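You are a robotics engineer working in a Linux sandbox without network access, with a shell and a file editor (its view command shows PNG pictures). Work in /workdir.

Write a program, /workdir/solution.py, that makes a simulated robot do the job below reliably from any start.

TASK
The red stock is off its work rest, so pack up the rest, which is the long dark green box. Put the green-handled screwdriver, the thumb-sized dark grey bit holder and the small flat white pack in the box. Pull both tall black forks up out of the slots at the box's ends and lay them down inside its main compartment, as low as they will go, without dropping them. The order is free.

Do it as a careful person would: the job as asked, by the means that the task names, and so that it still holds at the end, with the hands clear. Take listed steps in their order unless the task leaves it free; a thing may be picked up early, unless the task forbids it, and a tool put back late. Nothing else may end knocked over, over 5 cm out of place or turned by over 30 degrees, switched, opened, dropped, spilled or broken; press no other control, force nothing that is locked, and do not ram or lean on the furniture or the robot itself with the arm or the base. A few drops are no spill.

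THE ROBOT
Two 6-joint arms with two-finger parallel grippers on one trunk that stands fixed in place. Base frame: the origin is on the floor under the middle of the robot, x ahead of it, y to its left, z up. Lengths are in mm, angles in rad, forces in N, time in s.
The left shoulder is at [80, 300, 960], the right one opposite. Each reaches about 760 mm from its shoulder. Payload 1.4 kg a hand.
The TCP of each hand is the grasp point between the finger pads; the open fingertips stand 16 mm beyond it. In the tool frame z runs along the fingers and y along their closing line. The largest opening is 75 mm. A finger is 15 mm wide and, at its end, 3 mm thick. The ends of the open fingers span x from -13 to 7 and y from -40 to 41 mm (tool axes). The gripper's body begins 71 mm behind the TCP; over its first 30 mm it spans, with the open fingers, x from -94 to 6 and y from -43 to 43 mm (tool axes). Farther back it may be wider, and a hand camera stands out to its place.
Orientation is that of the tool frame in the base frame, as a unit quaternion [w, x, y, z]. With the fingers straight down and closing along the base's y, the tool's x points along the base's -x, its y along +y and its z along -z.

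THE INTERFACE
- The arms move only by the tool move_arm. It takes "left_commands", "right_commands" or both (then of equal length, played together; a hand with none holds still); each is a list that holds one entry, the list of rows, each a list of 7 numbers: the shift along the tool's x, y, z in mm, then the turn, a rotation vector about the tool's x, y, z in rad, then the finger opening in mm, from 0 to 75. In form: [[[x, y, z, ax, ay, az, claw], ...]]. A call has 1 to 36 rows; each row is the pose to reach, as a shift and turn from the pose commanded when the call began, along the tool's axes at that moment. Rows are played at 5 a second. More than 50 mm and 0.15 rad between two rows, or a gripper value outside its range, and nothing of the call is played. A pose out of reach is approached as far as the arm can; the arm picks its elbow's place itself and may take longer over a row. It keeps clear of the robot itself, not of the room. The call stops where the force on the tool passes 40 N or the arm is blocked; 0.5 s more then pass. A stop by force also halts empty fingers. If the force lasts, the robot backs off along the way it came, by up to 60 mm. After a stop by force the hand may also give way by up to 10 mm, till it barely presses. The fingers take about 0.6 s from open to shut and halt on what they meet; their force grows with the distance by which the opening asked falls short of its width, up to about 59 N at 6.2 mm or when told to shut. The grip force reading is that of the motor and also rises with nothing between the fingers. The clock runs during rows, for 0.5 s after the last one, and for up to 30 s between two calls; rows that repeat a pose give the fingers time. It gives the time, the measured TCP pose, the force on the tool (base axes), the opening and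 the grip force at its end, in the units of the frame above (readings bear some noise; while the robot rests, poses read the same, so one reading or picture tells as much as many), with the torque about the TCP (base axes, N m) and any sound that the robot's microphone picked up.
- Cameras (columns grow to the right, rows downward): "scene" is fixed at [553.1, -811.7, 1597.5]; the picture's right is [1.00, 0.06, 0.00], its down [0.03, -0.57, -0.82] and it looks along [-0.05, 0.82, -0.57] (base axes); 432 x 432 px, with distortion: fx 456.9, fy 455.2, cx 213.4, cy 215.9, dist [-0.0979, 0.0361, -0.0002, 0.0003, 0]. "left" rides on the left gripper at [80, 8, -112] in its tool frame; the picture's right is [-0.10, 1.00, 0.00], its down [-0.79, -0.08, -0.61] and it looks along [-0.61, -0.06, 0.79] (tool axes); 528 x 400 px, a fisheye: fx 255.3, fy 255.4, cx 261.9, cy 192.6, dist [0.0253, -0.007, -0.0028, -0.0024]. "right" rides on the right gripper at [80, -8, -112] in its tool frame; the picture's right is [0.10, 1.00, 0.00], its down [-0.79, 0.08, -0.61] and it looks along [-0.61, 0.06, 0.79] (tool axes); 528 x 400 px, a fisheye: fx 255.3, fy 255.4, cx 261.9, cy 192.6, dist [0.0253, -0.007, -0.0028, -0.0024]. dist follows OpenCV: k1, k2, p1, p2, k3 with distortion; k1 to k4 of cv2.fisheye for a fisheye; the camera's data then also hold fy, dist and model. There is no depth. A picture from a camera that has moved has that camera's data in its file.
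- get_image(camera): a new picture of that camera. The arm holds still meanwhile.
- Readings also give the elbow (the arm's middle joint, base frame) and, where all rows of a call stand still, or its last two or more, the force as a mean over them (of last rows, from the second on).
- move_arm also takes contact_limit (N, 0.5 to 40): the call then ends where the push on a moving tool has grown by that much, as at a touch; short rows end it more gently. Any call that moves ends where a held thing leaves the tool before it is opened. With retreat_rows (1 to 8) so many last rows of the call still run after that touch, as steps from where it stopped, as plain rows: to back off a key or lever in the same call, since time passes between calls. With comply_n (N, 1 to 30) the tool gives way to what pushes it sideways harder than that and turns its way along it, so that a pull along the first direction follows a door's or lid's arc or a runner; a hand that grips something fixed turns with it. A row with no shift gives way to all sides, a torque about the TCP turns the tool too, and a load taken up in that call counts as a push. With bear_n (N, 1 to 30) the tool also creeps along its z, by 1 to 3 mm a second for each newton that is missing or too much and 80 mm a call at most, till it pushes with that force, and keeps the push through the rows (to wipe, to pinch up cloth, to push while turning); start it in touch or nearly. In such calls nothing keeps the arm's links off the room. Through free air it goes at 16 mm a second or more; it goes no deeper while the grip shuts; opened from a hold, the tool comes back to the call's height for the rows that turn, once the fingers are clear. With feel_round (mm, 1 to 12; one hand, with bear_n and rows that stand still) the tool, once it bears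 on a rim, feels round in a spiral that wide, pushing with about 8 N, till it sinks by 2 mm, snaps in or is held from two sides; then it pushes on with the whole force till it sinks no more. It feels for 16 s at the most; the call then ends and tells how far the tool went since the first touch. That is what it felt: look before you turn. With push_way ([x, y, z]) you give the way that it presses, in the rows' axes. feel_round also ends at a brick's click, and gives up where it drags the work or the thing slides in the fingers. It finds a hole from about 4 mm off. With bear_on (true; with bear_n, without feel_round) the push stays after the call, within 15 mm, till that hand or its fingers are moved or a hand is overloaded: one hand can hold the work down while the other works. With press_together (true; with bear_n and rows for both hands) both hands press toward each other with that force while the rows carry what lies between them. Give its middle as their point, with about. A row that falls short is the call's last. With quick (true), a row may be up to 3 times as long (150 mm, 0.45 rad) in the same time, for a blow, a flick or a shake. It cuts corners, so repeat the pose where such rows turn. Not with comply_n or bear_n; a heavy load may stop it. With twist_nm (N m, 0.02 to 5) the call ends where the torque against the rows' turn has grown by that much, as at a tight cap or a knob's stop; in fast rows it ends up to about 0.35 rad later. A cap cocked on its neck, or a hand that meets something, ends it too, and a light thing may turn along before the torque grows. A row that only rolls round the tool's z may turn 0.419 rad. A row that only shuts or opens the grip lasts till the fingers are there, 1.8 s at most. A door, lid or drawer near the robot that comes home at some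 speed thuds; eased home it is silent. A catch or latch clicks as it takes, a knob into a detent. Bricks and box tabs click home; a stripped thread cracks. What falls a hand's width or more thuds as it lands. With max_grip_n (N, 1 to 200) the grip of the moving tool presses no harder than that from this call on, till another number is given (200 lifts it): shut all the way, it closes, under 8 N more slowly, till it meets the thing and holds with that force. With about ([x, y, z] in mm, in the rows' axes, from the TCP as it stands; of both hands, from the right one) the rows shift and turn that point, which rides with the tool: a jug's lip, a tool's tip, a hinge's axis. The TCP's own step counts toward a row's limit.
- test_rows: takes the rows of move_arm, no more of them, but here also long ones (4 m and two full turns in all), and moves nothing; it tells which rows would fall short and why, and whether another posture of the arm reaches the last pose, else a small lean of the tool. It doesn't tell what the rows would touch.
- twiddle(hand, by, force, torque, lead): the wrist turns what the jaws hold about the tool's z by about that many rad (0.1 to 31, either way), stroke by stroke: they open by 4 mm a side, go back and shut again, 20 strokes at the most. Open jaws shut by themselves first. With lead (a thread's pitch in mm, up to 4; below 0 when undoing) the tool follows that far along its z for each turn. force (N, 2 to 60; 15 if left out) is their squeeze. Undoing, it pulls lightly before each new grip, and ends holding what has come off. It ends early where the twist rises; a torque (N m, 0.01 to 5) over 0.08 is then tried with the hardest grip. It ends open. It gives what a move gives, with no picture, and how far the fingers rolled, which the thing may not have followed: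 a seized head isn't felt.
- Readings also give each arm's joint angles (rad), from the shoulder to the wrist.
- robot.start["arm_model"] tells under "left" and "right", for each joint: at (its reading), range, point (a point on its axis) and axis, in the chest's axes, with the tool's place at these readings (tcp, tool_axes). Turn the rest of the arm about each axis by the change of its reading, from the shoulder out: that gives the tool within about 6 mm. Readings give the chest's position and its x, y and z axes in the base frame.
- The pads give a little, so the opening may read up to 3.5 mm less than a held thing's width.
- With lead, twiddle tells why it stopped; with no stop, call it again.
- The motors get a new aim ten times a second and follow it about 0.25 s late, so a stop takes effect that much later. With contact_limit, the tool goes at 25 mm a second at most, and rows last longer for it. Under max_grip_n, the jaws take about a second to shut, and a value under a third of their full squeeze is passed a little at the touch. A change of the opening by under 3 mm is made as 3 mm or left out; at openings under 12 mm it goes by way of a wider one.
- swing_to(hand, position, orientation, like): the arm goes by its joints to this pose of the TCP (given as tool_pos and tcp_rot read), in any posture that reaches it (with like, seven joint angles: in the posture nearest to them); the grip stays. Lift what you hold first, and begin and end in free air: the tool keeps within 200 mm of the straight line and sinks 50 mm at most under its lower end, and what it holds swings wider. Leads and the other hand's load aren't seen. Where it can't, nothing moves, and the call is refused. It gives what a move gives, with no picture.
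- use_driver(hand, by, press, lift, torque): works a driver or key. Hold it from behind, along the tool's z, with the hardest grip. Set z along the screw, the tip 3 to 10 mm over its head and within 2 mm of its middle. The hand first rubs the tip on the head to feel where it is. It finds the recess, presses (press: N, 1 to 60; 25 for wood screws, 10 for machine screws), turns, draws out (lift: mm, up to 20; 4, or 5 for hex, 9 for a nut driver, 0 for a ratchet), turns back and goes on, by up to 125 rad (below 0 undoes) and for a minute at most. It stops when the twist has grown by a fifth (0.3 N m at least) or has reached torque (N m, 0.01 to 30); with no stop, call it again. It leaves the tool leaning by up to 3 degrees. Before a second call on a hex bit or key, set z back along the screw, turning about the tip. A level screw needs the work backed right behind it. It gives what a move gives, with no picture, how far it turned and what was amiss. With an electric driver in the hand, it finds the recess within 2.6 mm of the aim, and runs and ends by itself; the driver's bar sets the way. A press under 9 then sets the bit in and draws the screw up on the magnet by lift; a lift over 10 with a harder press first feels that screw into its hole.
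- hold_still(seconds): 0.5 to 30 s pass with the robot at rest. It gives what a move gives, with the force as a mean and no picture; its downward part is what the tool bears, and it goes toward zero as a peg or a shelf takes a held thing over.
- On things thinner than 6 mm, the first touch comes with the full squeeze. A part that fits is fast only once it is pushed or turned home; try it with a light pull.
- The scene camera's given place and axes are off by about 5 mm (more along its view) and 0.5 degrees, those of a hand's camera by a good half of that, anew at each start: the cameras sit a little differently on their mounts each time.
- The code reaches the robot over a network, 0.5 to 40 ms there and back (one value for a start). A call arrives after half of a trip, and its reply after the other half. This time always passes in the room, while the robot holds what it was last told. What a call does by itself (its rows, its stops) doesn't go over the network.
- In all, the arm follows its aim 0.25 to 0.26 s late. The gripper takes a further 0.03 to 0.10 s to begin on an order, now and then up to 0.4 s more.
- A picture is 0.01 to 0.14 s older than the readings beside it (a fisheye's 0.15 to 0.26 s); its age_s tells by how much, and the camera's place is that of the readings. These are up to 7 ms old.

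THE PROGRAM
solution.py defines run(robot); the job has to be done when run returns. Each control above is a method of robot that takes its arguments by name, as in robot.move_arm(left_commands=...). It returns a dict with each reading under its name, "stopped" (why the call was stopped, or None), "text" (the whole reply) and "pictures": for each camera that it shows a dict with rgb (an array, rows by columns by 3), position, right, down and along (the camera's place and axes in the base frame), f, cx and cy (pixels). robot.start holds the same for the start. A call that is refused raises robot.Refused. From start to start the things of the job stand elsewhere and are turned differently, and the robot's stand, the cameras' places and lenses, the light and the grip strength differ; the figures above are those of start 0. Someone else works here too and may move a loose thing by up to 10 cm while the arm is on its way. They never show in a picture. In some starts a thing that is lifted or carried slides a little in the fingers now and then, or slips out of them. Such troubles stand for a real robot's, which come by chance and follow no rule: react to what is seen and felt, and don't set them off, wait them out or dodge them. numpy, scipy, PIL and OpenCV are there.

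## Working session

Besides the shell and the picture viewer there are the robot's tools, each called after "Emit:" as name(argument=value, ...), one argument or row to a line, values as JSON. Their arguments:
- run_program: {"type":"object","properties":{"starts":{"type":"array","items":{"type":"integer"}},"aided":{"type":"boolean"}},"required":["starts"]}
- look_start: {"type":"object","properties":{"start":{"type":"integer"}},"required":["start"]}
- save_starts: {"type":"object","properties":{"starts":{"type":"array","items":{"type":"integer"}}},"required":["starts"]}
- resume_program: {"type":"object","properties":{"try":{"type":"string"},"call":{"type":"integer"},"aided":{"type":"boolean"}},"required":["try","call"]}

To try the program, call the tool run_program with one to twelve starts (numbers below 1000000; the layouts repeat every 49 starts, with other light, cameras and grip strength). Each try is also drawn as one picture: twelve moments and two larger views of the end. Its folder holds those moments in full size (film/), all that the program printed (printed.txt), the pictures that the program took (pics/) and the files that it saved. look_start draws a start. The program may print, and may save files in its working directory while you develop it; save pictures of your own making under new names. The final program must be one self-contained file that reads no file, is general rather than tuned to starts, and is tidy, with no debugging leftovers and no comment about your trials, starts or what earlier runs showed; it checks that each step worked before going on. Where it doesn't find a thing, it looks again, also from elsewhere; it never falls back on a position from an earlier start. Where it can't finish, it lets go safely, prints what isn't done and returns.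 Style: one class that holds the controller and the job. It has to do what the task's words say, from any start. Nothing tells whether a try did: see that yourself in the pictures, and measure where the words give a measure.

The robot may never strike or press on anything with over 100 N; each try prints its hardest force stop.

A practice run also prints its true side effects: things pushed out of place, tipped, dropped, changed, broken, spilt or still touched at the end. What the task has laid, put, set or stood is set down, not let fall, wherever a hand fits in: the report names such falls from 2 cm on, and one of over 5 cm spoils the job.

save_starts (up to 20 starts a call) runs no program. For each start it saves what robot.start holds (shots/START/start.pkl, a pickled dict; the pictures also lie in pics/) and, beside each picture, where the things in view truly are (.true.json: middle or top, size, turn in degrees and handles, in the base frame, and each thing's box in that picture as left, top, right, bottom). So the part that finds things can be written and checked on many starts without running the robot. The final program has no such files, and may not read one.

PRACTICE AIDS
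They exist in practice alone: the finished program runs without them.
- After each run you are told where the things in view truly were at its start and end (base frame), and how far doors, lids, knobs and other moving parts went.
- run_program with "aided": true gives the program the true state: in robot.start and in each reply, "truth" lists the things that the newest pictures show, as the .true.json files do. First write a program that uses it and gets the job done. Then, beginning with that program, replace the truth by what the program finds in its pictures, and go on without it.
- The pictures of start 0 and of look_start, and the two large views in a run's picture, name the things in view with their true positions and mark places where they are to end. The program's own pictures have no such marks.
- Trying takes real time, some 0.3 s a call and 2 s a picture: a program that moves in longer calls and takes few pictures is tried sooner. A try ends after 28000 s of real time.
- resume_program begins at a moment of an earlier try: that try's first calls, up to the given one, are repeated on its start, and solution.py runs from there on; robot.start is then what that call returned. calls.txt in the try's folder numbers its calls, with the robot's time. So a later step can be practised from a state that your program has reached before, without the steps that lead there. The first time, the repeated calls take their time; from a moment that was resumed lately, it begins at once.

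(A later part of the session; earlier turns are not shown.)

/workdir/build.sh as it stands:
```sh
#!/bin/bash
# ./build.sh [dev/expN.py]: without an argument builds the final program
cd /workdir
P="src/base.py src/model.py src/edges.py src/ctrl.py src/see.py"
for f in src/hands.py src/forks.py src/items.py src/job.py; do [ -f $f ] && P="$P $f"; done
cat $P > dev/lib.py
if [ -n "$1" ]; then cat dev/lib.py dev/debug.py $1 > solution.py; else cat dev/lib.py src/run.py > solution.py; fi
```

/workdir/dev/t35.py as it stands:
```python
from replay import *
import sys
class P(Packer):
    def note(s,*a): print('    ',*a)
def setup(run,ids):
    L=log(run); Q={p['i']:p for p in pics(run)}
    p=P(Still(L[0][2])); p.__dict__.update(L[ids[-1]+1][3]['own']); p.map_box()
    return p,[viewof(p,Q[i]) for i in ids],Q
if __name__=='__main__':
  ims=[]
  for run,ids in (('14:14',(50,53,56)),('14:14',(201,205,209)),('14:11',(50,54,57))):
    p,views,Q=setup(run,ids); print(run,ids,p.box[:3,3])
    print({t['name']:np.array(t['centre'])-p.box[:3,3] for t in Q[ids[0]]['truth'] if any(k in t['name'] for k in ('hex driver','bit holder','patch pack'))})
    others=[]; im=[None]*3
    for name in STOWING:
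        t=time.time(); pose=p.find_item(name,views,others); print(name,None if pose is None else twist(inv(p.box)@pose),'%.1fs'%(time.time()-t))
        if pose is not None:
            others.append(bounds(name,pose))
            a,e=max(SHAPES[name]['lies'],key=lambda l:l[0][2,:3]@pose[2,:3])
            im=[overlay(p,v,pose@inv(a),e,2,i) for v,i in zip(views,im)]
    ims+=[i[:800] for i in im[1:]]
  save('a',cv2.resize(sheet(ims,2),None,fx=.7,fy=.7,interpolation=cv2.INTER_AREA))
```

```bash
cd /workdir; cat src/forks.py src/items.py src/job.py src/run.py dev/debug.py dev/exp6.py
```

```text
    # The forks

    def resting_places(self, name, way):
        """The lowest poses in the box's empty half, from the near wall to the far one, in which a fork lies with its
        prongs toward `way` times y, even if it lands a little off; and a cost for the height of each."""
        shape = SHAPES[name]
        points = np.r_[shape['outer'], shape['inner']] - [0, 0, FORK_MIDDLE]
        roll, pitch = np.mgrid[-8:17:4, -18:18.1:1.5].reshape(2, -1) * DEG
        tilts = turn('x', pitch) @ turn('y', roll) @ turn('x', -way * np.pi / 2)
        ground = height_map({thing: pose for thing, pose in self.packed.items() if thing != 'screwdriver'})
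        swollen, walls = ndimage.maximum_filter(ground, 5), distance_field(BOX_HEIGHTS)
        found = {}
        for yaw in np.arange(-12, 13, 4) * DEG:
            turned = turn('z', yaw) @ tilts
            offsets = apply(turned, points)
            i, j = cells(offsets)
            for x, y in itertools.product(range(-20, 41, 10), range(-130, -59, 5)):
                at = i + int(x / CELL), j + int(y / CELL)
                heights = (swollen[at] - offsets[..., 2]).max(1)
                leaning = [(heights + off * turned[:, 2, 0]).argmin() for off in (-8, 8)]
                cost = (2 * heights + offsets[..., 2].max(1))[leaning].max() / 2 + 10 * abs(yaw)
                if cost < found.get(x, (200,))[0]:
                    heights = (ground[at] - offsets[..., 2]).max(1)
                    best = heights.argmin()
                    pose = shift(x, y, heights[best]) @ turned[best] @ shift(z=-FORK_MIDDLE)
                    swept = apply(shift(z=8) @ tilted(pose, way, np.arange(0, 50, 15) * DEG), shape['outer'])
                    cost += 4 * max(8 - field_distance(walls, swept[swept[..., 2] > 28]).min(), 0)
                    if cost < found.get(x, (200,))[0]:
                        found[x] = cost, pose
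        return [np.array([found[x][k] for x in sorted(found)]) for k in (1, 0)]

    def grasp_fitness(self, hand, name, grasps):
        """Whether the pads lie well on a fork, the palm clears it, and it can be pulled like that if this hand is to."""
        shape = SHAPES[name]
        pads = apply(grasps, [[-3, 0, 10], [-3, 0, -5]])[:, :, None, ::2]
        inset, inner = (np.linalg.norm(pads - shape[part][:, ::2], axis=-1).min(-1) for part in ('outer', 'inner'))
        value = 2 * np.minimum((inset * np.sign(9 - inner)).min(1) - 12, 0)
        value += 4 * np.minimum(-70 - apply(grasps, PALM)[..., 0].max(1), 0)
        if name in self.standing and hand == PULLS[name]:
            taking = self.box @ self.standing[name] @ grasps
            stages = np.array([taking @ shift(z=-40), taking, shift(z=PULL) @ taking])
            value += fitness(*self.room(hand, stages, 60.0, skip=[name])).min(0)
        return value

    def plan_release(self, hand, name, places, grasp=None):
        """Chooses one of the places, the grasp unless it is given, and the way to lay a fork down.

        No hand fits over a flat fork that far out. So its far edge is set down first; then the jaws open and
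        the near edge rides down the lower finger, which goes as deep as the wall allows."""
        rests, costs = places
        way, half = np.sign(rests[0, 1, 2]), np.array(FORKS[name], float)
        flank = half[:half[:, 1].argmax() + 1]

        def poses(X):
            which, up, out, dip, first, last = X[:, :6].T
            rest = self.box @ rests[which.astype(int)]
            held = edge_grasp(up, out, dip) if grasp is None else grasp + 0 * rest
            touch = tilted(rest, way, first) @ held
            crossing = held[:, 2, 3] - (held[:, 0, 3] + 54) * held[:, 2, 2] / held[:, 0, 2]
            edge = shift(-np.interp(crossing, flank[:, 1], flank[:, 0]), way * FORK_THICK / 2, crossing)
            free = from_twist(np.c_[0 * X[:, :3], X[:, 6:]]) @ touch
            free[:, :3, 3] = (tilted(rest, way, last) @ edge)[:, :3, 3]
            return held, touch, free @ shift(3, -way * 37.5, -16)

        def score(X):
            held, touch, free = poses(X)
            stages = np.array([shift(z=20) @ touch, touch, between(touch, free, 3)[1], free, free @ shift(z=-15)])
            openings = np.array([25, 25, 50, 75, 75])[:, None]
            value = fitness(*self.room(hand, stages, openings, skip=[name])).min(0)
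            value += self.grasp_fitness(hand, name, held) if grasp is None else 0
            return (value - costs[X[:, 0].astype(int)] - X[:, 5] / DEG - X[:, 4] / DEG / 10
                    - 3 * np.linalg.norm(X[:, 6:], axis=1))

        low = [0, 40, 22, -30 * DEG, 15 * DEG, 4 * DEG] + [-0.4] * 3
        high = [len(rests) - 0.01, 160, 42, 45 * DEG, 65 * DEG, 50 * DEG] + [0.4] * 3
        X, value = search(score, low, high, 240, 36)
        held, touch, free = (T[0] for T in poses(X[None]))
        self.note('release', name, hand, way, value, X * np.r_[1, 1, 1, [1 / DEG] * 6], apply(rests[int(X[0])], [[0, 0, 100]]))
        return {'hand': hand, 'rest': rests[int(X[0])], 'grasp': held, 'touch': touch, 'free': free, 'value': value,
                'excess': -value - costs.min()}

    def pull(self, hand, name, grasp):
        """Takes a fork by its near edge and draws it straight up out of its slot."""
        def locate(views):
            self.check_box(views)
            box, share = self.fit(views, self.box, self.rest_edges(), (3, 3, 2, 0, 0, 0.005))
            self.note('slot', share, to_twist(inv(self.box) @ box))
            return box @ self.standing[name]

        self.take(hand, name, self.box @ self.standing[name], grasp, 60.0, locate)
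        start = self.pose(hand)
        for _ in range(20):
            risen = self.pose(hand)[2, 3] - start[2, 3]
            if risen > PULL - 6:
                del self.standing[name]
                return
            self.follow(hand, [shift(z=min(risen + 14, PULL)) @ start])
        raise Trouble('it does not come out of its slot')

    def locate_held(self, hand, views):
        """Measures how a fork sits in the fingers, and tells how far that is from what was thought."""
        name, grasp = self.held[hand]
        edges = moved(inv(grasp), SHAPES[name]['edges'])
        pose, share = self.fit(views, self.pose(hand), edges, (4, 1, 4, 0.01, 0.1, 0.01))
        self.note('held', share, to_twist(inv(self.pose(hand)) @ pose) * np.r_[1, 1, 1, [1 / DEG] * 3])
        self.held[hand] = name, grasp @ inv(pose) @ self.pose(hand)
        return self.miss(hand, pose)

    def hand_over(self, giver, grasp):
        """Passes a fork to the other hand, which takes it by its other edge."""
        taker, (name, given) = OTHER[giver], self.held[giver]
        flip = turn('z', np.pi)

        def poses(X):
            return (self.box @ shift(*X[:, :3].T) @ turn('z', X[:, 3] - SIDE[giver] * np.pi / 2) @ turn('y', X[:, 4])
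                    @ turn('x', X[:, 5]) @ shift(z=-FORK_MIDDLE))

        def score(X):
            value, arms = -np.linalg.norm(X[:, :3] - [-40, 0, 150], axis=1) / 20, []
            for hand, T, load in ((giver, poses(X) @ given, self.load(giver)), (taker, poses(X) @ flip @ grasp, None)):
                clear, slack = self.room(hand, np.array([T, T @ shift(z=-60)]), 75.0, load)
                value += fitness(clear - 25, slack - 8).min(0)
                arms.append(self.balls(hand, ik(SIDE[hand], T)))
            apart = np.linalg.norm(arms[0][:, :, None] - arms[1][:, None], axis=-1) - BALLS[:, 4] - BALLS[:, 4:]
            return value + np.minimum(apart.min((1, 2)) - 40, 0)

        X, value = search(score, (-260, -250, 130, -1, -1, -2), (40, 250, 350, 1, 1, 2), 240, 30)
        self.note('hand over', value, X * np.r_[1, 1, 1, [1 / DEG] * 3])
        meeting = poses(X[None])[0] @ given
        self.go(giver, meeting)
        self.settle(giver, meeting, 4)
        pose = self.pose(giver) @ inv(given) @ flip
        self.blocks[name] = bounds(name, pose)

        def locate(views):
            seen, share = self.fit(views, pose, SHAPES[name]['edges'], (4, 4, 4, 0.02, 0.02, 0.02))
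            self.note('offered', share, to_twist(inv(pose) @ seen) * np.r_[1, 1, 1, [1 / DEG] * 3])
            return seen

        self.take(taker, name, pose, grasp, 75.0, locate)
        del self.held[giver]
        for hand in (taker, giver):
            self.play(hand, self.pose(hand)[None])
        self.grip(giver, 75)
        self.follow(giver, self.pose(giver) @ shift(z=[-20, -40, -60, -80]), give_up=40)
        self.blocks[name] = bounds(name, self.pose(taker) @ inv(grasp))
        self.park(giver)
        del self.blocks[name]

    def pack_fork(self, name):
        ways = [self.resting_places(name, way) for way in (1, -1)]
        ways = [places for places in ways if len(places[1]) and places[1].min() < min(p[1].min(initial=200) for p in ways) + 20]

        def best(hand, grasp=None):
            return max((self.plan_release(hand, name, places, grasp) for places in ways), key=lambda plan: plan['value'])

        if name in self.standing:
            hand = PULLS[name]
            self.park(OTHER[hand])
            plan = best(hand)
            grasp = plan['grasp']
            if plan['excess'] > 45:
                X, _ = search(lambda X: self.grasp_fitness(hand, name, edge_grasp(*X.T)) - abs(X[:, 0] - FORK_MIDDLE) / 20,
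                              (60, 30, 0), (160, 42, 0.6))
                grasp = edge_grasp(*X)
            self.pull(hand, name, grasp)
        hand = self.holder(name)
        self.locate_held(hand, [self.look(hand), self.look('scene')])
        plan = best(hand, self.held[hand][1])
        if plan['excess'] > 55:
            self.hand_over(hand, best(OTHER[hand])['grasp'])
            hand = OTHER[hand]
            self.locate_held(hand, [self.look(hand), self.look('scene')])
            plan = best(hand, self.held[hand][1])
        self.lower(hand, plan['touch'], 22)
        self.peek(hand, 'fork')
        del self.held[hand]
        self.follow(hand, between(self.pose(hand), plan['free'], 7)[1:], 75, give_up=25)
        self.settle(hand, plan['free'], 4)
        self.peek(hand, 'fork')
        self.follow(hand, plan['free'] @ shift(z=[-8, -16]))
        self.packed[name] = plan['rest']
        self.map_box()
        self.withdraw(hand)
        self.park(hand)
        self.peek(None, 'fork', 'range box', 'degreaser can', 'oil spray', 'driver')

    # The small things

    def plan_item(self, hand, name, room, place=None):
        """Chooses a place on the box's floor where the hand gets low enough, unless a place is given, and the grasp,
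        unless the thing is held already."""
        pose, points, swollen = self.lying[name], SHAPES[name]['outer'], ndimage.maximum_filter(self.ground, 5)
        attitude = shift(*-pose[:3, 3]) @ pose
        lowest = FLOOR - apply(attitude, points)[:, 2].min()
        upright, grasp = abs(pose[2, 2]) > 0.7, self.held.get(hand, (name, None))[1]
        level = np.arctan2(*pose[1::-1, 0 if upright else 2])
        stride = np.pi / 2 if name == 'pack' else 1e-3 if upright else np.pi

        def poses(X):
            heading, pitch, lean, along, depth, x, y, yaw, tilt_x, tilt_y, fall = X.T
            yaw = yaw * np.sign(heading)
            heading = level + stride * np.floor(heading / stride)
            tool = turn('z', heading) @ turn('x', lean * (stride == np.pi)) @ turn('y', -pitch) @ DOWN
            held = shift(z=along) @ inv(attitude) @ tool @ shift(3, 0, -depth)
            held = held if grasp is None else grasp + 0 * held
            rest = turn('x', tilt_x) @ turn('y', tilt_y) @ turn('z', yaw - heading) @ attitude
            rest[:, :3, 3] = np.c_[x, y, FLOOR + fall - apply(rest, points)[..., 2].min(1)]
            return held, rest if place is None else place + 0 * rest, np.ptp(held[:, :3, 1] @ points.T, axis=1)

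        def score(X):
            held, rest, width = poses(X)
            value = fitness(*self.room(hand, self.box @ rest @ held, width + 14, skip=['strip', name]))
            if grasp is None:
                value += fitness(*self.room(hand, pose @ held, width + 26, skip=['strip', name]))
                value -= 0.1 * abs(X[:, 3]) + 0.5 * X[:, 4]
            spots = apply(rest, points)
            under = swollen[cells(spots)]
            value -= 2 * np.maximum(under - spots[..., 2], 0).max(1) + 40 * (under > 30).mean(1)
            tipped = abs(np.arcsin(0.999 * rest[:, 2, 2]) - np.arcsin(0.999 * attitude[2, 2]))
            return value - (rest[:, 2, 3] - lowest) - 20 * tipped

        low, high = np.array([(-2 * np.pi, 2 * np.pi), (-1.1, 1.1), (-0.5, 0.5), ITEMS[name], (0, 7), *room, (-0.3, 2.6),
                              (-0.8, 0.8), (-0.8, 0.8), (1, 28)]).T
        X, value = search(score, low, high, 320, 50)
        held, rest, width = (each[0] for each in poses(X[None]))
        self.note('item', name, hand, value, X * [57.3, 57.3, 57.3, 1, 1, 1, 1, 57.3, 57.3, 57.3, 1])
        return {'hand': hand, 'rest': rest, 'grasp': held, 'width': width, 'value': value}

    def choose_item_plan(self, name):
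        """The first good plan over the rooms and hands, or else the best one."""
        pose, holder, plans = self.lying[name], self.holder(name), []
        for room in STANDING_ROOM if abs(pose[2, 2]) > 0.7 else LYING_ROOM:
            between_y = pose[1, 3] + 2 * (self.box[1, 3] + np.mean(room[1]))
            for hand in [holder] if holder else sorted(SIDE, key=lambda hand: -SIDE[hand] * between_y):
                plans.append(self.plan_item(hand, name, room))
                if plans[-1]['value'] > -19:
                    return plans[-1]
            if max(plan['value'] for plan in plans) > -30:
                break
        return max(plans, key=lambda plan: plan['value'])

    def plan_relay(self, name):
        """Plans to move a thing along the bench, without turning it, to a free spot that both arms reach."""
        pose = self.lying[name]
        x = self.site[0, 3] - 215
        places = [shift(x - pose[0, 3], y - pose[1, 3], 1) @ pose for y in (-40, 0, -80, 40, -120, 80)]
        others = [block for thing, block in self.blocks.items() if thing in ITEMS and thing != name]
        place = max(places, key=lambda T: min([70] + [block_distance(*block, T[:3, 3]) for block in others]))
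        return self.plan_item('left' if pose[1, 3] > 0 else 'right', name, LYING_ROOM[0], inv(self.box) @ place)

    def move_item(self, name, plan):
        hand = plan['hand']
        if plan['value'] < -75:
            raise Trouble('no hand can carry it there')
        if not self.holder(name):
            self.park(OTHER[hand])
            self.take(hand, name, self.lying[name], plan['grasp'], plan['width'] + 26,
                      lambda views: self.refind_item(name, views))
            del self.blocks[name]
            self.withdraw(hand)
        self.lower(hand, self.box @ plan['rest'] @ plan['grasp'], 14)
        self.peek(hand, 'driver', 'patch pack', 'holder')
        del self.held[hand]
        self.follow(hand, self.pose(hand)[None], self.width(hand) + 4)
        self.grip(hand, plan['width'] + 14)
        self.follow(hand, self.pose(hand) @ shift(z=[-12]))

    def pack_item(self, name):
        if name not in self.lying:
            self.find_items(name)
        plan = self.choose_item_plan(name)
        if plan['value'] < -35 and not self.holder(name) and abs(self.lying[name][1, 3]) > 125:
            relay = self.plan_relay(name)
            self.move_item(name, relay)
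            self.blocks[name] = bounds(name, self.box @ relay['rest'])
            self.withdraw(relay['hand'])
            self.find_items(name)
            plan = self.choose_item_plan(name)
        self.move_item(name, plan)
        self.packed[name] = plan['rest']
        self.map_box()
        self.withdraw(plan['hand'])
        self.peek(plan['hand'], 'driver', 'patch pack', 'holder', 'range box')

    # The job

    def survey(self):
        """Finds the box, calibrates the arms and finds what is kept in the box."""
        self.find_box()
        self.blocks = {'strip': (self.box @ shift(-220), np.array([85, 400, 55])),
                       'left end': (self.box @ shift(0, 700), np.array([300, 350, 100])),
                       'right end': (self.box @ shift(0, -750), np.array([300, 350, 100]))}
        for hand in SIDE:
            self.grip(hand, 75)
            self.play(hand, [shift(-15, 0, max(BENCH + 110 - self.pose(hand)[2, 3], 0)) @ self.pose(hand)])
        self.park('right')
        views = self.calibrate()
        self.site = self.box
        self.find_cans([view for view, eye in zip(views, inv(self.box) @ self.eyes(views)) if eye[0, 3] > -340])

    def recover(self):
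        """Gets both hands into free air after a step has failed, and forgets where loose things were seen."""
        for hand in SIDE:
            if self.room(hand, self.pose(hand), self.width(hand), self.load(hand))[0] < 15:
                self.withdraw(hand, 2)
        self.lying = {name: pose for name, pose in self.lying.items() if self.holder(name)}

    def attempt(self, what, step, tries):
        for k in range(tries):
            try:
                if k:
                    self.recover()
                step()
                return True
            except (Trouble, self.robot.Refused) as trouble:
                print(f'{what}: {trouble}')
        return False

    def run(self):
        if self.attempt('survey', self.survey, 3):
            for name in [*ITEMS, *FORKS]:
                pack = self.pack_item if name in ITEMS else self.pack_fork
                self.attempt(name, lambda: name in self.packed or pack(name), 4)
            for hand in SIDE:
                self.attempt(f'{hand} arm', lambda: self.park(hand), 2)
        left_out = [name for name in [*ITEMS, *FORKS] if name not in self.packed]
        print('Not packed: ' + ', '.join(left_out) if left_out else 'All is packed.')


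def run(robot):
    Packer(robot).run()


import copy, pickle, time, traceback
np.set_printoptions(precision=1, suppress=True, linewidth=200)


class Debug(Packer):
    def __init__(self, robot):
        self.log = [('start', {}, robot.start, None)]
        self.clock = time.time()
        self.notes = {}
        super().__init__(robot)

    def call(self, name, **arguments):
        reply = super().call(name, **arguments)
        self.log.append((name, arguments, reply, dict(last={a: b for a, b in self.state.items() if a not in ('pictures', 'truth')},
                        error={h: e.copy() for h, e in self.error.items()}, box=self.box.copy(), blocks=dict(self.blocks), own=self.own())))
        head = '%3d %4.0fs' % (len(self.log) - 1, time.time() - self.clock)
        if name == 'move_arm':
            h = 'left' if 'left_commands' in arguments else 'right'
            odd = [l for l in reply['text'].split('\n') if not l.startswith(('time', 'left_', 'right_', 'chest', 'left joints', 'right joints'))]
            print(head, h[0], 'n', len(arguments[h + '_commands'][0]), 'at', (inv(self.box) @ self.pose(h))[:3, 3], 'q', np.round(self.joints(h) / DEG), 'F', reply[h + '_wrist_force'],
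                  'w', reply[h + '_grip_width'], reply[h + '_grip_force'], reply['stopped'] or '', odd or '')
        else:
            print(head, name, arguments)
        return reply

    def own(self):
        return copy.deepcopy({k: v for k, v in self.__dict__.items() if k not in ('robot', 'state', 'log', 'clock', 'notes', 'field', 'ground')})

    def restore(self, folder, call):
        import glob
        x = pickle.load(open(glob.glob(f'/workdir/runs/{folder}/log.pkl')[0], 'rb'))
        self.log = x[:call + 1]
        x = x[min(call + 1, len(x) - 1)][3]
        self.__dict__.update(x.get('own') or {k: x[k] for k in ('error', 'box', 'blocks')})
        self.map_box()

    def peek(self, hand, *names):
        if hand: self.look(hand)
        self.look('scene')
        self.where(*names)

    def where(self, *names):
        truth = next((r['truth'] for _, _, r, _ in self.log[::-1] if r.get('truth')), None)
        if not truth: return
        box = np.array(self.truth('range box')['centre']) * [1, 1, 0] + [0, 0, 900]
        for t in truth:
            if any(n in t['name'] for n in names):
                print('   = %-20s' % t['name'], np.array(t['centre']) - (box if 'box' not in t['name'] else 0), {k: t[k] for k in ('yaw', 'tilt', 'foot_top_z', 'now') if k in t})

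    def note(self, name, *values):
        self.notes.setdefault(name, []).append((len(self.log) - 1,) + values)
        if name != 'candidate' or values[1] > 0.35: print('   #', name, *values)

    def truth(self, name):
        for _, _, reply, _ in self.log[::-1]:
            for t in reply.get('truth') or []:
                if name in t['name']:
                    return t

    def dump(self):
        pickle.dump(self.log, open('log.pkl', 'wb'))
        pickle.dump(self.notes, open('notes.pkl', 'wb'))


RESUME = None


def run(robot):
    p = Debug(robot)
    try:
        if robot.start['time'] > 1:
            p.restore(*RESUME)
            p.survey = lambda: None
        p.run()
    except Exception:
        traceback.print_exc()
    p.dump()
```

```bash
cd /workdir; ./build.sh dev/exp6.py; cd dev; cat t37.py | head -60; echo ------; cat t39.py; (OMP_NUM_THREADS=1 timeout 500 python t37.py box > /tmp/t37.txt 2>&1 &) ; OMP_NUM_THREADS=1 timeout 400 python t39.py 2>&1 | tail -40; cat /tmp/t37.txt | tail -60
```

```text
from replay import *
import sys
from t26 import lying,truepose,desc
class P(Packer):
    def note(s,*a):
        if a[0]=='box': s.share=a[1]
        if a[0]=='item': s.vals.append('%s%.0f'%(a[2][0],a[3]))
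if sys.argv[1]=='box':
  for n in starts():
    d,T=load(n); p=P(Still(d)); p.call=lambda name,**k: getattr(p.robot,name)(**k)
    p.find_box(); print(n,'%.2f'%p.share,(p.box[:2,3]-T['green range box']['centre'][:2]).round(),end=' | ',flush=True)
else:
  rng=np.random.default_rng(1)
  for n in [14,11,9,0,3,37,4,15,16,24,25,36][int(sys.argv[1])::2]:
    d,T=load(n); p=P(Still(d)); p.box=shift(*T['green range box']['centre'][:2],900)
    p.packed={'degreaser':lying(24.8,1.6,26,26),'oil can':lying(0,112.5,-93,30.5)}; p.map_box()
    for name in ITEMS: p.lying[name]=truepose(name,T); p.blocks[name]=bounds(name,p.lying[name])
    for name in ITEMS:
        p.vals=[]; t=time.time(); pose=p.lying[name]
        try: Q=p.choose_item_plan(name)
        except Trouble as e: print(n,name,e,p.vals); continue
        A=pose@Q['grasp']; B=p.box@Q['rest']@Q['grasp']; hand=Q['hand']
        print(n,p.box[:2,3],name[:4],(inv(p.box)@pose)[:2,3],p.vals,'w %2.0f'%Q['width'],desc(Q['rest']),'tilts %2.0f %2.0f'%(np.arccos(-A[2,2])/DEG,np.arccos(-B[2,2])/DEG),np.round(p.room(hand,B,Q['width']+14)),'%.0fs'%(time.time()-t),flush=True)
        p.packed[name]=Q['rest']; del p.blocks[name]; p.map_box()
------
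from t35 import *
import lib
exec(open('/tmp/base_de.py').read().split("def search(")[1].split("def along(")[0].join(["def de(",""]))
cma=lib.search
for run in ('14:14','14:11'):
    ids=(22,25,44,47)
    for f in (cma,):
        lib.search=f
        p,views,Q=setup(run,ids+(50,)); p.packed={}; p.site=p.box; t=time.time(); p.find_cans(views[:-1]); print('%.1fs'%(time.time()-t))
for run,ids in (('14:14',(50,53,56)),('14:14',(201,205,209)),('14:11',(50,54,57))):
    p,views,Q=setup(run,ids); p.site=p.box; p.blocks={}; p.note=lambda *a: a[2]>.3 and print('      ',*a)
    for name in ITEMS:
        pose=p.find_item(name,views); print(name,None if pose is None else twist(inv(p.box)@pose))
        if pose is not None: p.blocks[name]=bounds(name,pose)
     cans {'degreaser': (array([22.3,  0.1, 38.3]), np.float64(26.282411832210318)), 'oil can': (array([  0.3, 113.3,  42.8]), np.float64(-93.14359889843094))}
12.4s
     cans {'degreaser': (array([22.7,  2.2, 38.1]), np.float64(-153.66680466704)), 'oil can': (array([ -1.7, 114.1,  42.6]), np.float64(-93.18135420233959))}
12.9s
       candidate screwdriver 0.71 [-227.  162.] [-235.6  170.2   -0.2   -0.     0.   167.3] [1. 0. 0.]
       candidate screwdriver 0.69 [-254.  171.] [-235.1  170.1   -0.2   -0.     0.   167.5] [1. 0. 0.]
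       candidate screwdriver 0.34 [-206. -108.] [-203.4 -127.5   -0.4    0.    -0.    99.6] [1. 0. 0.]
screwdriver [-235.6  170.2   12.3 -120.6   13.4  120.6]
       candidate bit holder 0.62 [-200. -132.] [-203.  -120.    -0.3   -0.     0.   -68. ] [0. 0. 1.]
       candidate bit holder 0.49 [-209.  -99.] [-206.6 -110.2    0.2    0.    -0.  -107.8] [0. 0. 1.]
       candidate bit holder 0.51 [-206. -108.] [-205.6 -112.6   -0.1   -0.     0.   108.5] [1. 0. 0.]
bit holder [-203.  -120.    19.7   -0.     0.   -68. ]
       candidate pack 0.71 [-182. -261.] [-190.4 -253.6   -0.3    0.     0.   -46.3] [0. 0. 1.]
       candidate pack 0.34 [-185. -258.] [-186.7 -263.     0.3   -0.    -0.   -72.5] [1. 0. 0.]
pack [-190.4 -253.6   24.7    0.     0.   -46.3]
screwdriver None
       candidate bit holder 0.53 [-203. -132.] [-202.9 -121.9   -0.2    0.    -0.    57.9] [0. 0. 1.]
       candidate bit holder 0.34 [-203. -126.] [-202.5 -121.2   -0.3    0.     0.  -113.9] [1. 0. 0.]
       candidate bit holder 0.33 [-308. -132.] [-313.1 -133.2    0.    -0.    -0.   -80.5] [1. 0. 0.]
bit holder [-202.9 -121.9   19.8    0.    -0.    57.8]
       candidate pack 0.82 [-185. -261.] [-189.  -255.    -0.3    0.     0.   134.9] [0. 0. 1.]
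       candidate pack 0.31 [-287.  165.] [-283.8  146.7    0.     0.    -0.  -173.7] [ 0. -1.  0.]
       candidate pack 0.31 [-281.  129.] [-283.7  146.9    0.     0.    -0.  -173.8] [ 0. -1.  0.]
       candidate pack 0.35 [-185. -255.] [-183.4 -256.1    0.4    0.     0.   -48.3] [1. 0. 0.]
       candidate pack 0.32 [-281.  144.] [-286.3  130.1    0.    -0.    -0.    93.4] [1. 0. 0.]
       candidate pack 0.32 [-275.  108.] [-286.2  122.3    0.    -0.    -0.    94.4] [1. 0. 0.]
       candidate pack 0.32 [-284.  189.] [-286.1  181.     0.    -0.    -0.    93.8] [1. 0. 0.]
pack [-189.  -255.    24.7    0.     0.   134.9]
       candidate screwdriver 0.65 [-248.  177.] [-234.4  170.1   -0.1   -0.     0.   167.6] [1. 0. 0.]
       candidate screwdriver 0.66 [-275.  180.] [-234.6  170.1    0.    -0.     0.   167.7] [1. 0. 0.]
screwdriver [-234.6  170.1   12.5 -120.8   13.   120.8]
       candidate bit holder 0.42 [-242.   99.] [-238.3   98.9   -0.1    0.    -0.   -42. ] [0. 0. 1.]
bit holder [-238.3   98.9   19.9    0.    -0.   -42. ]
       candidate pack 0.56 [-272. -108.] [-269.  -104.2   -0.2   -0.     0.    83.4] [0. 0. 1.]
       candidate pack 0.39 [ -77. -408.] [ -77.1 -409.3   -0.2   -0.    -0.   -83.7] [1. 0. 0.]
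pack [-269.  -104.2   24.8   -0.     0.    83.4]
0 0.39 [-2. -8.] | 1 0.33 [  0. -15.] | 3 0.54 [-11.  -1.] | 4 0.42 [2. 8.] | 5 0.47 [-16.   1.] | 6 0.59 [-10.   7.] | 7 0.45 [ -6. -17.] | 8 0.39 [ 15. -10.] | 9 0.50 [-13.   8.] | 10 0.47 [ 8. 17.] | 11 0.41 [ 6. -2.] | 12 0.51 [ 6. -2.] | 13 0.49 [-1. 11.] | 14 0.56 [2. 9.] | 15 0.50 [-6. -6.] | 
```

Emit:
run_program(
  starts=[14,11,0],
  aided=true,
)

```text
start 14: the program ran to its end; ended at 849 s after 384 calls; force stops 0; side effects: none; picture: runs/015_start14/film.png
truly, at the start (base frame, mm): green hex driver middle [421.0, 286.0, 911.0], turned -90.0 degrees; green range box middle [680.0, 110.0, 957.0], turned -90.0 degrees; grey bit holder middle [479.0, -9.0, 926.0], turned 80.0 degrees; white patch pack middle [493.0, -143.0, 925.0], turned 45.0 degrees; narrow rest fork middle [678.0, -150.0, 1065.0], turned -90.0 degrees; wide rest fork middle [678.0, 363.0, 1059.0], turned -90.0 degrees; yellow rag middle [490.0, 565.0, 946.0], its own corners [[479.0, 496.0, 933.0], [476.0, 615.0, 902.0], [509.0, 614.0, 901.0], [538.0, 538.0, 972.0]], 42% lying open; bore solvent bottle middle [500.0, 550.0, 940.0], turned -90.0 degrees; top tool unit drawer middle [612.0, 515.0, 779.0], slid to 0.0 (shut 0.0, open 475.0); job card middle [672.0, 680.0, 900.0], its own corners [[631.0, 741.0, 900.0], [637.0, 615.0, 900.0], [713.0, 619.0, 900.0], [707.0, 745.0, 900.0]], 100% lying open; right counter cupboard door middle [414.0, -382.0, 511.0], turned to 0.0 degrees (shut 0.0, open 108.0); steel parts tray middle [700.0, -370.0, 909.0], turned -94.0 degrees; second tool unit drawer middle [612.0, 515.0, 635.0], slid to 0.0 (shut 0.0, open 475.0)
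truly, at the end (base frame, mm): green range box middle [680.0, 110.0, 957.0], turned -90.0 degrees; grey bit holder middle [617.0, 262.0, 938.0], turned 162.0 degrees; white patch pack middle [627.0, 144.0, 937.0], turned 90.0 degrees; narrow rest fork middle [737.0, 1.0, 970.0], turned 159.0 degrees; wide rest fork middle [705.0, -2.0, 954.0], turned -21.0 degrees; yellow rag middle [490.0, 565.0, 946.0], its own corners [[479.0, 496.0, 933.0], [476.0, 615.0, 902.0], [509.0, 614.0, 901.0], [538.0, 538.0, 972.0]], 42% lying open; bore solvent bottle middle [500.0, 550.0, 940.0], turned -90.0 degrees
truly, parts that move: top tool unit drawer slides from 0 (shut) to 475 (open) mm: 0 at the start, 0 to 0 on the way, 0 at the end; right counter cupboard door turns from 0 (shut) to 108 (open) degrees: 0 at the start, 0 to 0 on the way, 0 at the end; second tool unit drawer slides from 0 (shut) to 475 (open) mm: 0 at the start, 0 to 0 on the way, 0 at the end; oil spray button slides from 0 (shut) to 3 (open) mm: -0 at the start, -0 to -0 on the way, -0 at the end; left counter cupboard door turns from 0 (shut) to 108 (open) degrees: 0 at the start, 0 to 0 on the way, 0 at the end; ink pad lid turns from 0 (shut) to 150 (open) degrees: 150 at the start, 150 to 150 on the way, 150 at the end
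24s hold_still {'seconds': 0.7}
366  925s get_image {'camera': 'right'}
367  925s get_image {'camera': 'scene'}
   = narrow rest fork     [ 21. -97. 110.] {'yaw': 152.0, 'tilt': 105, 'foot_top_z': [944.0, 1076.0]}
   = wide rest fork       [  23. -113.   53.] {'yaw': -64.0, 'tilt': 79, 'foot_top_z': [912.0, 993.0]}
368  927s r n 4 at [-15.1 -90.6 122.3] q [ 24.  43.  74.  -5.  90. 114.] F [-5.3, -2.6, -1.4] w 24.8 59.7  
369  929s r n 4 at [-19.5 -91.2 121. ] q [ 24.  43.  71.   2.  88. 114.] F [-4.8, -1.8, -0.3] w 26.2 8.1  
370  930s r n 4 at [-21.2 -88.7 124. ] q [ 24.  43.  68.   6.  87. 114.] F [-3.9, -1.1, -2.1] w 38.1 0.8  
371  931s r n 5 at [-23.6 -88.5 124.5] q [ 23.  44.  65.  11.  85. 113.] F [-6.9, -2.8, -2.0] w 50.1 0.0  
372  932s r n 5 at [-26.2 -89.4 123.3] q [ 23.  45.  60.  19.  84. 112.] F [-2.3, -0.6, 0.1] w 63.0 0.0  
373  933s r n 4 at [-28.9 -89.2 119.2] q [ 23.  47.  56.  24.  83. 112.] F [-8.3, -3.2, -1.5] w 75.0 0.1  
374  933s hold_still {'seconds': 0.7}
375  934s get_image {'camera': 'right'}
376  935s get_image {'camera': 'scene'}
   = narrow rest fork     [  57. -109.   70.] {'yaw': 159.0, 'tilt': 98, 'foot_top_z': [921.0, 1018.0]}
   = wide rest fork       [  25. -112.   54.] {'yaw': -21.0, 'tilt': 85, 'foot_top_z': [912.0, 996.0]}
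377  935s r n 3 at [-33.1 -93.2 112.9] q [ 23.  46.  58.  24.  83. 111.] F [7.2, 3.5, 0.4] w 75.0 0.0  
378  937s r n 5 at [-40.3 -97.3 129.9] q [ 23.  43.  61.  23.  83. 111.] F [5.0, 2.0, 0.0] w 75.0 0.0  
379  942s r n 4 at [ -46.2 -100.   149.3] q [ 22.  43.  55.  31.  82. 110.] F [-7.0, -2.8, -2.1] w 75.0 0.1  
380  943s r n 4 at [ -49.3 -102.7  152.5] q [ 22.  44.  51.  36.  82. 109.] F [-6.6, -2.2, -2.4] w 75.0 0.0  
381  943s r n 3 at [ -50.3 -106.6  165.5] q [ 22.  45.  46.  41.  81. 109.] F [-7.7, -3.3, -2.8] w 75.0 0.0  
382  944s r n 3 at [ -52.8 -109.6  177.3] q [ 22.  44.  43.  44.  81. 109.] F [6.2, 2.6, 3.1] w 75.0 0.0  
383  946s r n 22 at [-415.  -499.2  261.6] q [-24. -25.  85.  80.  91.  -0.] F [1.2, 1.7, 0.1] w 75.0 0.1  
384  947s get_image {'camera': 'scene'}
   = green hex driver     [   5. -146.   23.] {'yaw': 3.0, 'tilt': 92, 'foot_top_z': [906.0, 940.0]}
   = green range box      [680. 110. 957.] {'yaw': -90.0, 'tilt': 0, 'foot_top_z': [900.0, 1015.0]}
   = narrow rest fork     [  57. -109.   70.] {'yaw': 159.0, 'tilt': 98, 'foot_top_z': [921.0, 1018.0]}
   = wide rest fork       [  25. -112.   54.] {'yaw': -21.0, 'tilt': 85, 'foot_top_z': [912.0, 996.0]}
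All is packed.

start 11: the program ran to its end; ended at 809 s after 369 calls; force stops 0; side effects: none; picture: runs/015_start11/film.png
truly, at the start (base frame, mm): green hex driver middle [421.0, 86.0, 911.0], turned -90.0 degrees; green range box middle [680.0, -90.0, 957.0], turned -90.0 degrees; grey bit holder middle [444.0, 8.0, 926.0], turned 32.0 degrees; white patch pack middle [416.0, -195.0, 925.0], turned 172.0 degrees; narrow rest fork middle [678.0, -350.0, 1065.0], turned -90.0 degrees; wide rest fork middle [678.0, 163.0, 1059.0], turned -90.0 degrees; yellow rag middle [490.0, 365.0, 946.0], its own corners [[479.0, 296.0, 933.0], [476.0, 415.0, 902.0], [509.0, 414.0, 901.0], [538.0, 338.0, 972.0]], 42% lying open; bore solvent bottle middle [500.0, 350.0, 940.0], turned -90.0 degrees; top tool unit drawer middle [612.0, 315.0, 779.0], slid to 0.0 (shut 0.0, open 475.0); second tool unit drawer middle [612.0, 315.0, 635.0], slid to 0.0 (shut 0.0, open 475.0); left counter cupboard door middle [414.0, -186.0, 511.0], turned to 0.0 degrees (shut 0.0, open 108.0); job card middle [672.0, 480.0, 900.0], its own corners [[631.0, 541.0, 900.0], [637.0, 415.0, 900.0], [713.0, 419.0, 900.0], [707.0, 545.0, 900.0]], 100% lying open; white degreaser can middle [698.0, -93.0, 938.0], turned -64.0 degrees
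truly, at the end (base frame, mm): green hex driver middle [682.0, -225.0, 923.0], turned 143.0 degrees; green range box middle [680.0, -90.0, 957.0], turned -90.0 degrees; grey bit holder middle [627.0, 50.0, 938.0], turned 129.0 degrees; white patch pack middle [631.0, -55.0, 937.0], turned 95.0 degrees; narrow rest fork middle [676.0, -208.0, 978.0], turned -92.0 degrees; wide rest fork middle [709.0, -208.0, 952.0], turned 88.0 degrees; yellow rag middle [490.0, 365.0, 946.0], its own corners [[479.0, 296.0, 933.0], [476.0, 415.0, 902.0], [509.0, 414.0, 901.0], [538.0, 338.0, 972.0]], 42% lying open; bore solvent bottle middle [500.0, 350.0, 940.0], turned -90.0 degrees
truly, parts that move: top tool unit drawer slides from 0 (shut) to 475 (open) mm: 0 at the start, 0 to 0 on the way, 0 at the end; second tool unit drawer slides from 0 (shut) to 475 (open) mm: 0 at the start, 0 to 0 on the way, 0 at the end; left counter cupboard door turns from 0 (shut) to 108 (open) degrees: 0 at the start, 0 to 0 on the way, 0 at the end; oil spray button slides from 0 (shut) to 3 (open) mm: -0 at the start, -0 to -0 on the way, -0 at the end; ink pad lid turns from 0 (shut) to 150 (open) degrees: 150 at the start, 150 to 150 on the way, 150 at the end
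92.3 119.6] q [ 21.  36.  77.   5. 113. -65.] F [-1.6, -1.6, -2.0] w 24.6 50.3  
   # lowered 1.9711188659132297
351  941s hold_still {'seconds': 0.7}
352  942s get_image {'camera': 'right'}
353  943s get_image {'camera': 'scene'}
   = narrow rest fork     [   3. -110.  107.] {'yaw': -32.0, 'tilt': 73, 'foot_top_z': [942.0, 1072.0]}
   = wide rest fork       [  31. -119.   52.] {'yaw': 96.0, 'tilt': 76, 'foot_top_z': [912.0, 992.0]}
354  944s r n 5 at [-25.8 -93.8 120.5] q [ 21.  37.  73.  12. 113. -65.] F [-6.4, -2.8, -1.2] w 24.6 50.6  
355  946s r n 5 at [-25.4 -90.7 119.5] q [ 21.  38.  68.  19. 111. -64.] F [-4.1, -1.2, -1.0] w 25.3 3.4  
356  948s r n 6 at [-34.3 -88.7 109.2] q [ 21.  41.  62.  29. 109. -62.] F [-4.9, -2.5, -1.9] w 37.2 0.3  
357  949s r n 3 at [-36.1 -86.  112.3] q [ 21.  43.  54.  37. 107. -62.] F [-7.9, -3.1, -3.3] w 50.4 0.2  
358  950s r n 4 at [-36.3 -85.  122.1] q [ 21.  46.  46.  45. 107. -62.] F [-7.6, -2.7, -1.6] w 62.5 0.3  
359  952s r n 5 at [-37.5 -87.5 120.2] q [ 20.  52.  33.  56. 105. -61.] F [-4.9, -2.1, -1.2] w 75.0 0.0  
360  952s hold_still {'seconds': 0.7}
361  953s get_image {'camera': 'right'}
362  954s get_image {'camera': 'scene'}
   = narrow rest fork     [  -4. -118.   78.] {'yaw': -92.0, 'tilt': 75, 'foot_top_z': [934.0, 1022.0]}
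   = wide rest fork       [  29. -118.   52.] {'yaw': 88.0, 'tilt': 75, 'foot_top_z': [912.0, 993.0]}
363  955s r n 3 at [-45.8 -87.2 110. ] q [ 20.  50.  37.  55. 105. -61.] F [7.6, 2.2, 2.5] w 75.0 0.1  
364  959s r n 6 at [-51.6 -89.3 123.7] q [ 20.  49.  37.  58. 102. -65.] F [-3.2, -0.9, -2.5] w 75.0 0.0  
365  960s r n 6 at [-54.4 -89.5 128.8] q [ 19.  46.  39.  58.  98. -69.] F [4.1, 2.3, 0.7] w 75.0 0.0  
366  961s r n 4 at [-58.7 -89.  141.5] q [ 18.  45.  38.  59.  96. -71.] F [0.0, 1.2, -2.0] w 75.0 0.0  
367  962s r n 4 at [-61.7 -90.4 157.8] q [ 18.  44.  37.  60.  96. -72.] F [6.2, 2.6, 2.7] w 75.0 0.0  
368  965s r n 21 at [-432.6 -303.6  268. ] q [-26. -25.  84.  80.  89.  -1.] F [1.9, 0.6, 2.1] w 75.0 0.0  
369  965s get_image {'camera': 'scene'}
   = green hex driver     [   2. -135.   23.] {'yaw': 143.0, 'tilt': 96, 'foot_top_z': [898.0, 948.0]}
   = green range box      [680. -90. 957.] {'yaw': -90.0, 'tilt': 0, 'foot_top_z': [900.0, 1015.0]}
   = narrow rest fork     [  -4. -118.   78.] {'yaw': -92.0, 'tilt': 75, 'foot_top_z': [934.0, 1022.0]}
   = wide rest fork       [  29. -118.   52.] {'yaw': 88.0, 'tilt': 75, 'foot_top_z': [912.0, 993.0]}
All is packed.

start 0: the program ran to its end; ended at 916 s after 353 calls; force stops 0; side effects: none; picture: runs/015_start0/film.png
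truly, at the start (base frame, mm): green hex driver middle [371.0, 136.0, 911.0], turned -90.0 degrees; green range box middle [630.0, -40.0, 957.0], turned -90.0 degrees; grey bit holder middle [446.0, 32.0, 926.0], turned -136.0 degrees; white patch pack middle [338.0, -180.0, 925.0], turned -19.0 degrees; narrow rest fork middle [628.0, -300.0, 1065.0], turned -90.0 degrees; wide rest fork middle [628.0, 213.0, 1059.0], turned -90.0 degrees; yellow rag middle [440.0, 415.0, 946.0], its own corners [[429.0, 346.0, 933.0], [426.0, 465.0, 902.0], [459.0, 464.0, 901.0], [488.0, 388.0, 972.0]], 42% lying open; bore solvent bottle middle [450.0, 400.0, 940.0], turned -90.0 degrees; top tool unit drawer middle [562.0, 365.0, 779.0], slid to 0.0 (shut 0.0, open 475.0); gun oil spray can middle [634.0, 76.0, 942.0], turned -3.0 degrees; job card middle [622.0, 530.0, 900.0], its own corners [[581.0, 591.0, 900.0], [587.0, 465.0, 900.0], [663.0, 469.0, 900.0], [657.0, 595.0, 900.0]], 100% lying open; steel parts tray middle [650.0, -520.0, 909.0], turned -94.0 degrees
truly, at the end (base frame, mm): green hex driver middle [371.0, 136.0, 911.0], turned -90.0 degrees; green range box middle [630.0, -40.0, 957.0], turned -90.0 degrees; grey bit holder middle [446.0, 32.0, 926.0], turned -136.0 degrees; white patch pack middle [571.0, -13.0, 937.0], turned -87.0 degrees; narrow rest fork middle [620.0, -156.0, 976.0], turned -101.0 degrees; wide rest fork middle [662.0, -153.0, 953.0], turned -101.0 degrees; yellow rag middle [440.0, 415.0, 946.0], its own corners [[429.0, 346.0, 933.0], [426.0, 465.0, 902.0], [459.0, 464.0, 901.0], [488.0, 388.0, 972.0]], 42% lying open; bore solvent bottle middle [450.0, 400.0, 940.0], turned -90.0 degrees
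truly, parts that move: top tool unit drawer slides from 0 (shut) to 475 (open) mm: 0 at the start, 0 to 0 on the way, 0 at the end; oil spray button slides from 0 (shut) to 3 (open) mm: -0 at the start, -0 to -0 on the way, -0 at the end; left counter cupboard door turns from 0 (shut) to 108 (open) degrees: 0 at the start, 0 to 0 on the way, 0 at the end; ink pad lid turns from 0 (shut) to 150 (open) degrees: 150 at the start, 150 to 150 on the way, 150 at the end
conds': 0.7}
335  972s get_image {'camera': 'right'}
336  973s get_image {'camera': 'scene'}
   = narrow rest fork     [  11. -105.  104.] {'yaw': -30.0, 'tilt': 75, 'foot_top_z': [942.0, 1066.0]}
   = wide rest fork       [  33. -113.   53.] {'yaw': -98.0, 'tilt': 75, 'foot_top_z': [912.0, 994.0]}
337  975s r n 4 at [-18.5 -92.1 118.3] q [ 29.  33.  78.  16. 125. -58.] F [-2.8, -1.8, -1.2] w 24.7 59.3  
338  977s r n 4 at [-22.2 -91.8 118.2] q [ 29.  33.  75.  22. 124. -57.] F [-3.9, -2.8, -1.2] w 25.5 4.1  
339  978s r n 4 at [-26.7 -90.6 110.3] q [ 29.  35.  72.  28. 122. -55.] F [-3.6, -3.6, -3.1] w 37.2 0.1  
340  979s r n 4 at [-29.3 -88.3 119.4] q [ 29.  35.  67.  34. 121. -53.] F [-5.1, -2.5, -3.0] w 50.5 0.2  
341  980s r n 3 at [-33.3 -85.7 122.5] q [ 29.  37.  62.  40. 120. -52.] F [1.3, -0.4, 0.0] w 62.7 0.5  
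342  981s r n 3 at [-35.5 -85.7 121.5] q [ 29.  39.  58.  45. 119. -51.] F [-7.7, -4.4, -3.9] w 74.9 0.3  
343  982s hold_still {'seconds': 0.7}
344  983s get_image {'camera': 'right'}
345  983s get_image {'camera': 'scene'}
   = narrow rest fork     [ -10. -118.   85.] {'yaw': -69.0, 'tilt': 75, 'foot_top_z': [933.0, 1037.0]}
   = wide rest fork       [  32. -113.   53.] {'yaw': -101.0, 'tilt': 75, 'foot_top_z': [912.0, 994.0]}
346  984s r n 3 at [-40.7 -84.4 117.9] q [ 29.  38.  59.  46. 119. -51.] F [5.7, 3.4, 0.1] w 74.9 0.1  
347  986s r n 5 at [-46.6 -86.9 141.9] q [ 29.  35.  59.  46. 120. -51.] F [1.6, 0.5, -0.8] w 74.5 0.2  
348  990s r n 5 at [-54.  -91.1 160.8] q [ 29.  35.  55.  52. 119. -52.] F [-7.6, -4.4, -4.0] w 74.5 0.1  
349  990s r n 3 at [-56.6 -91.1 162.7] q [ 29.  35.  54.  54. 119. -52.] F [-3.4, -3.2, -2.0] w 74.5 0.0  
350  991s r n 4 at [-61.2 -92.  176.5] q [ 29.  36.  49.  58. 119. -52.] F [-4.0, -3.7, -2.2] w 74.5 0.1  
351  991s r n 3 at [-67.4 -89.1 188.5] q [ 30.  35.  47.  61. 119. -52.] F [-5.0, -4.6, -4.0] w 74.5 0.1  
352  993s r n 19 at [-366.9 -340.9  260.8] q [-24. -26.  86.  80.  91.   1.] F [1.8, 1.9, 2.8] w 74.5 0.0  
353  994s get_image {'camera': 'scene'}
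   = green hex driver     [-259.  176.   11.] {'yaw': -90.0, 'tilt': 92, 'foot_top_z': [894.0, 928.0]}
   = green range box      [630. -40. 957.] {'yaw': -90.0, 'tilt': 0, 'foot_top_z': [900.0, 1015.0]}
   = narrow rest fork     [ -10. -116.   76.] {'yaw': -101.0, 'tilt': 75, 'foot_top_z': [933.0, 1019.0]}
   = wide rest fork       [  32. -113.   53.] {'yaw': -101.0, 'tilt': 75, 'foot_top_z': [912.0, 994.0]}
Not packed: screwdriver, bit holder
```

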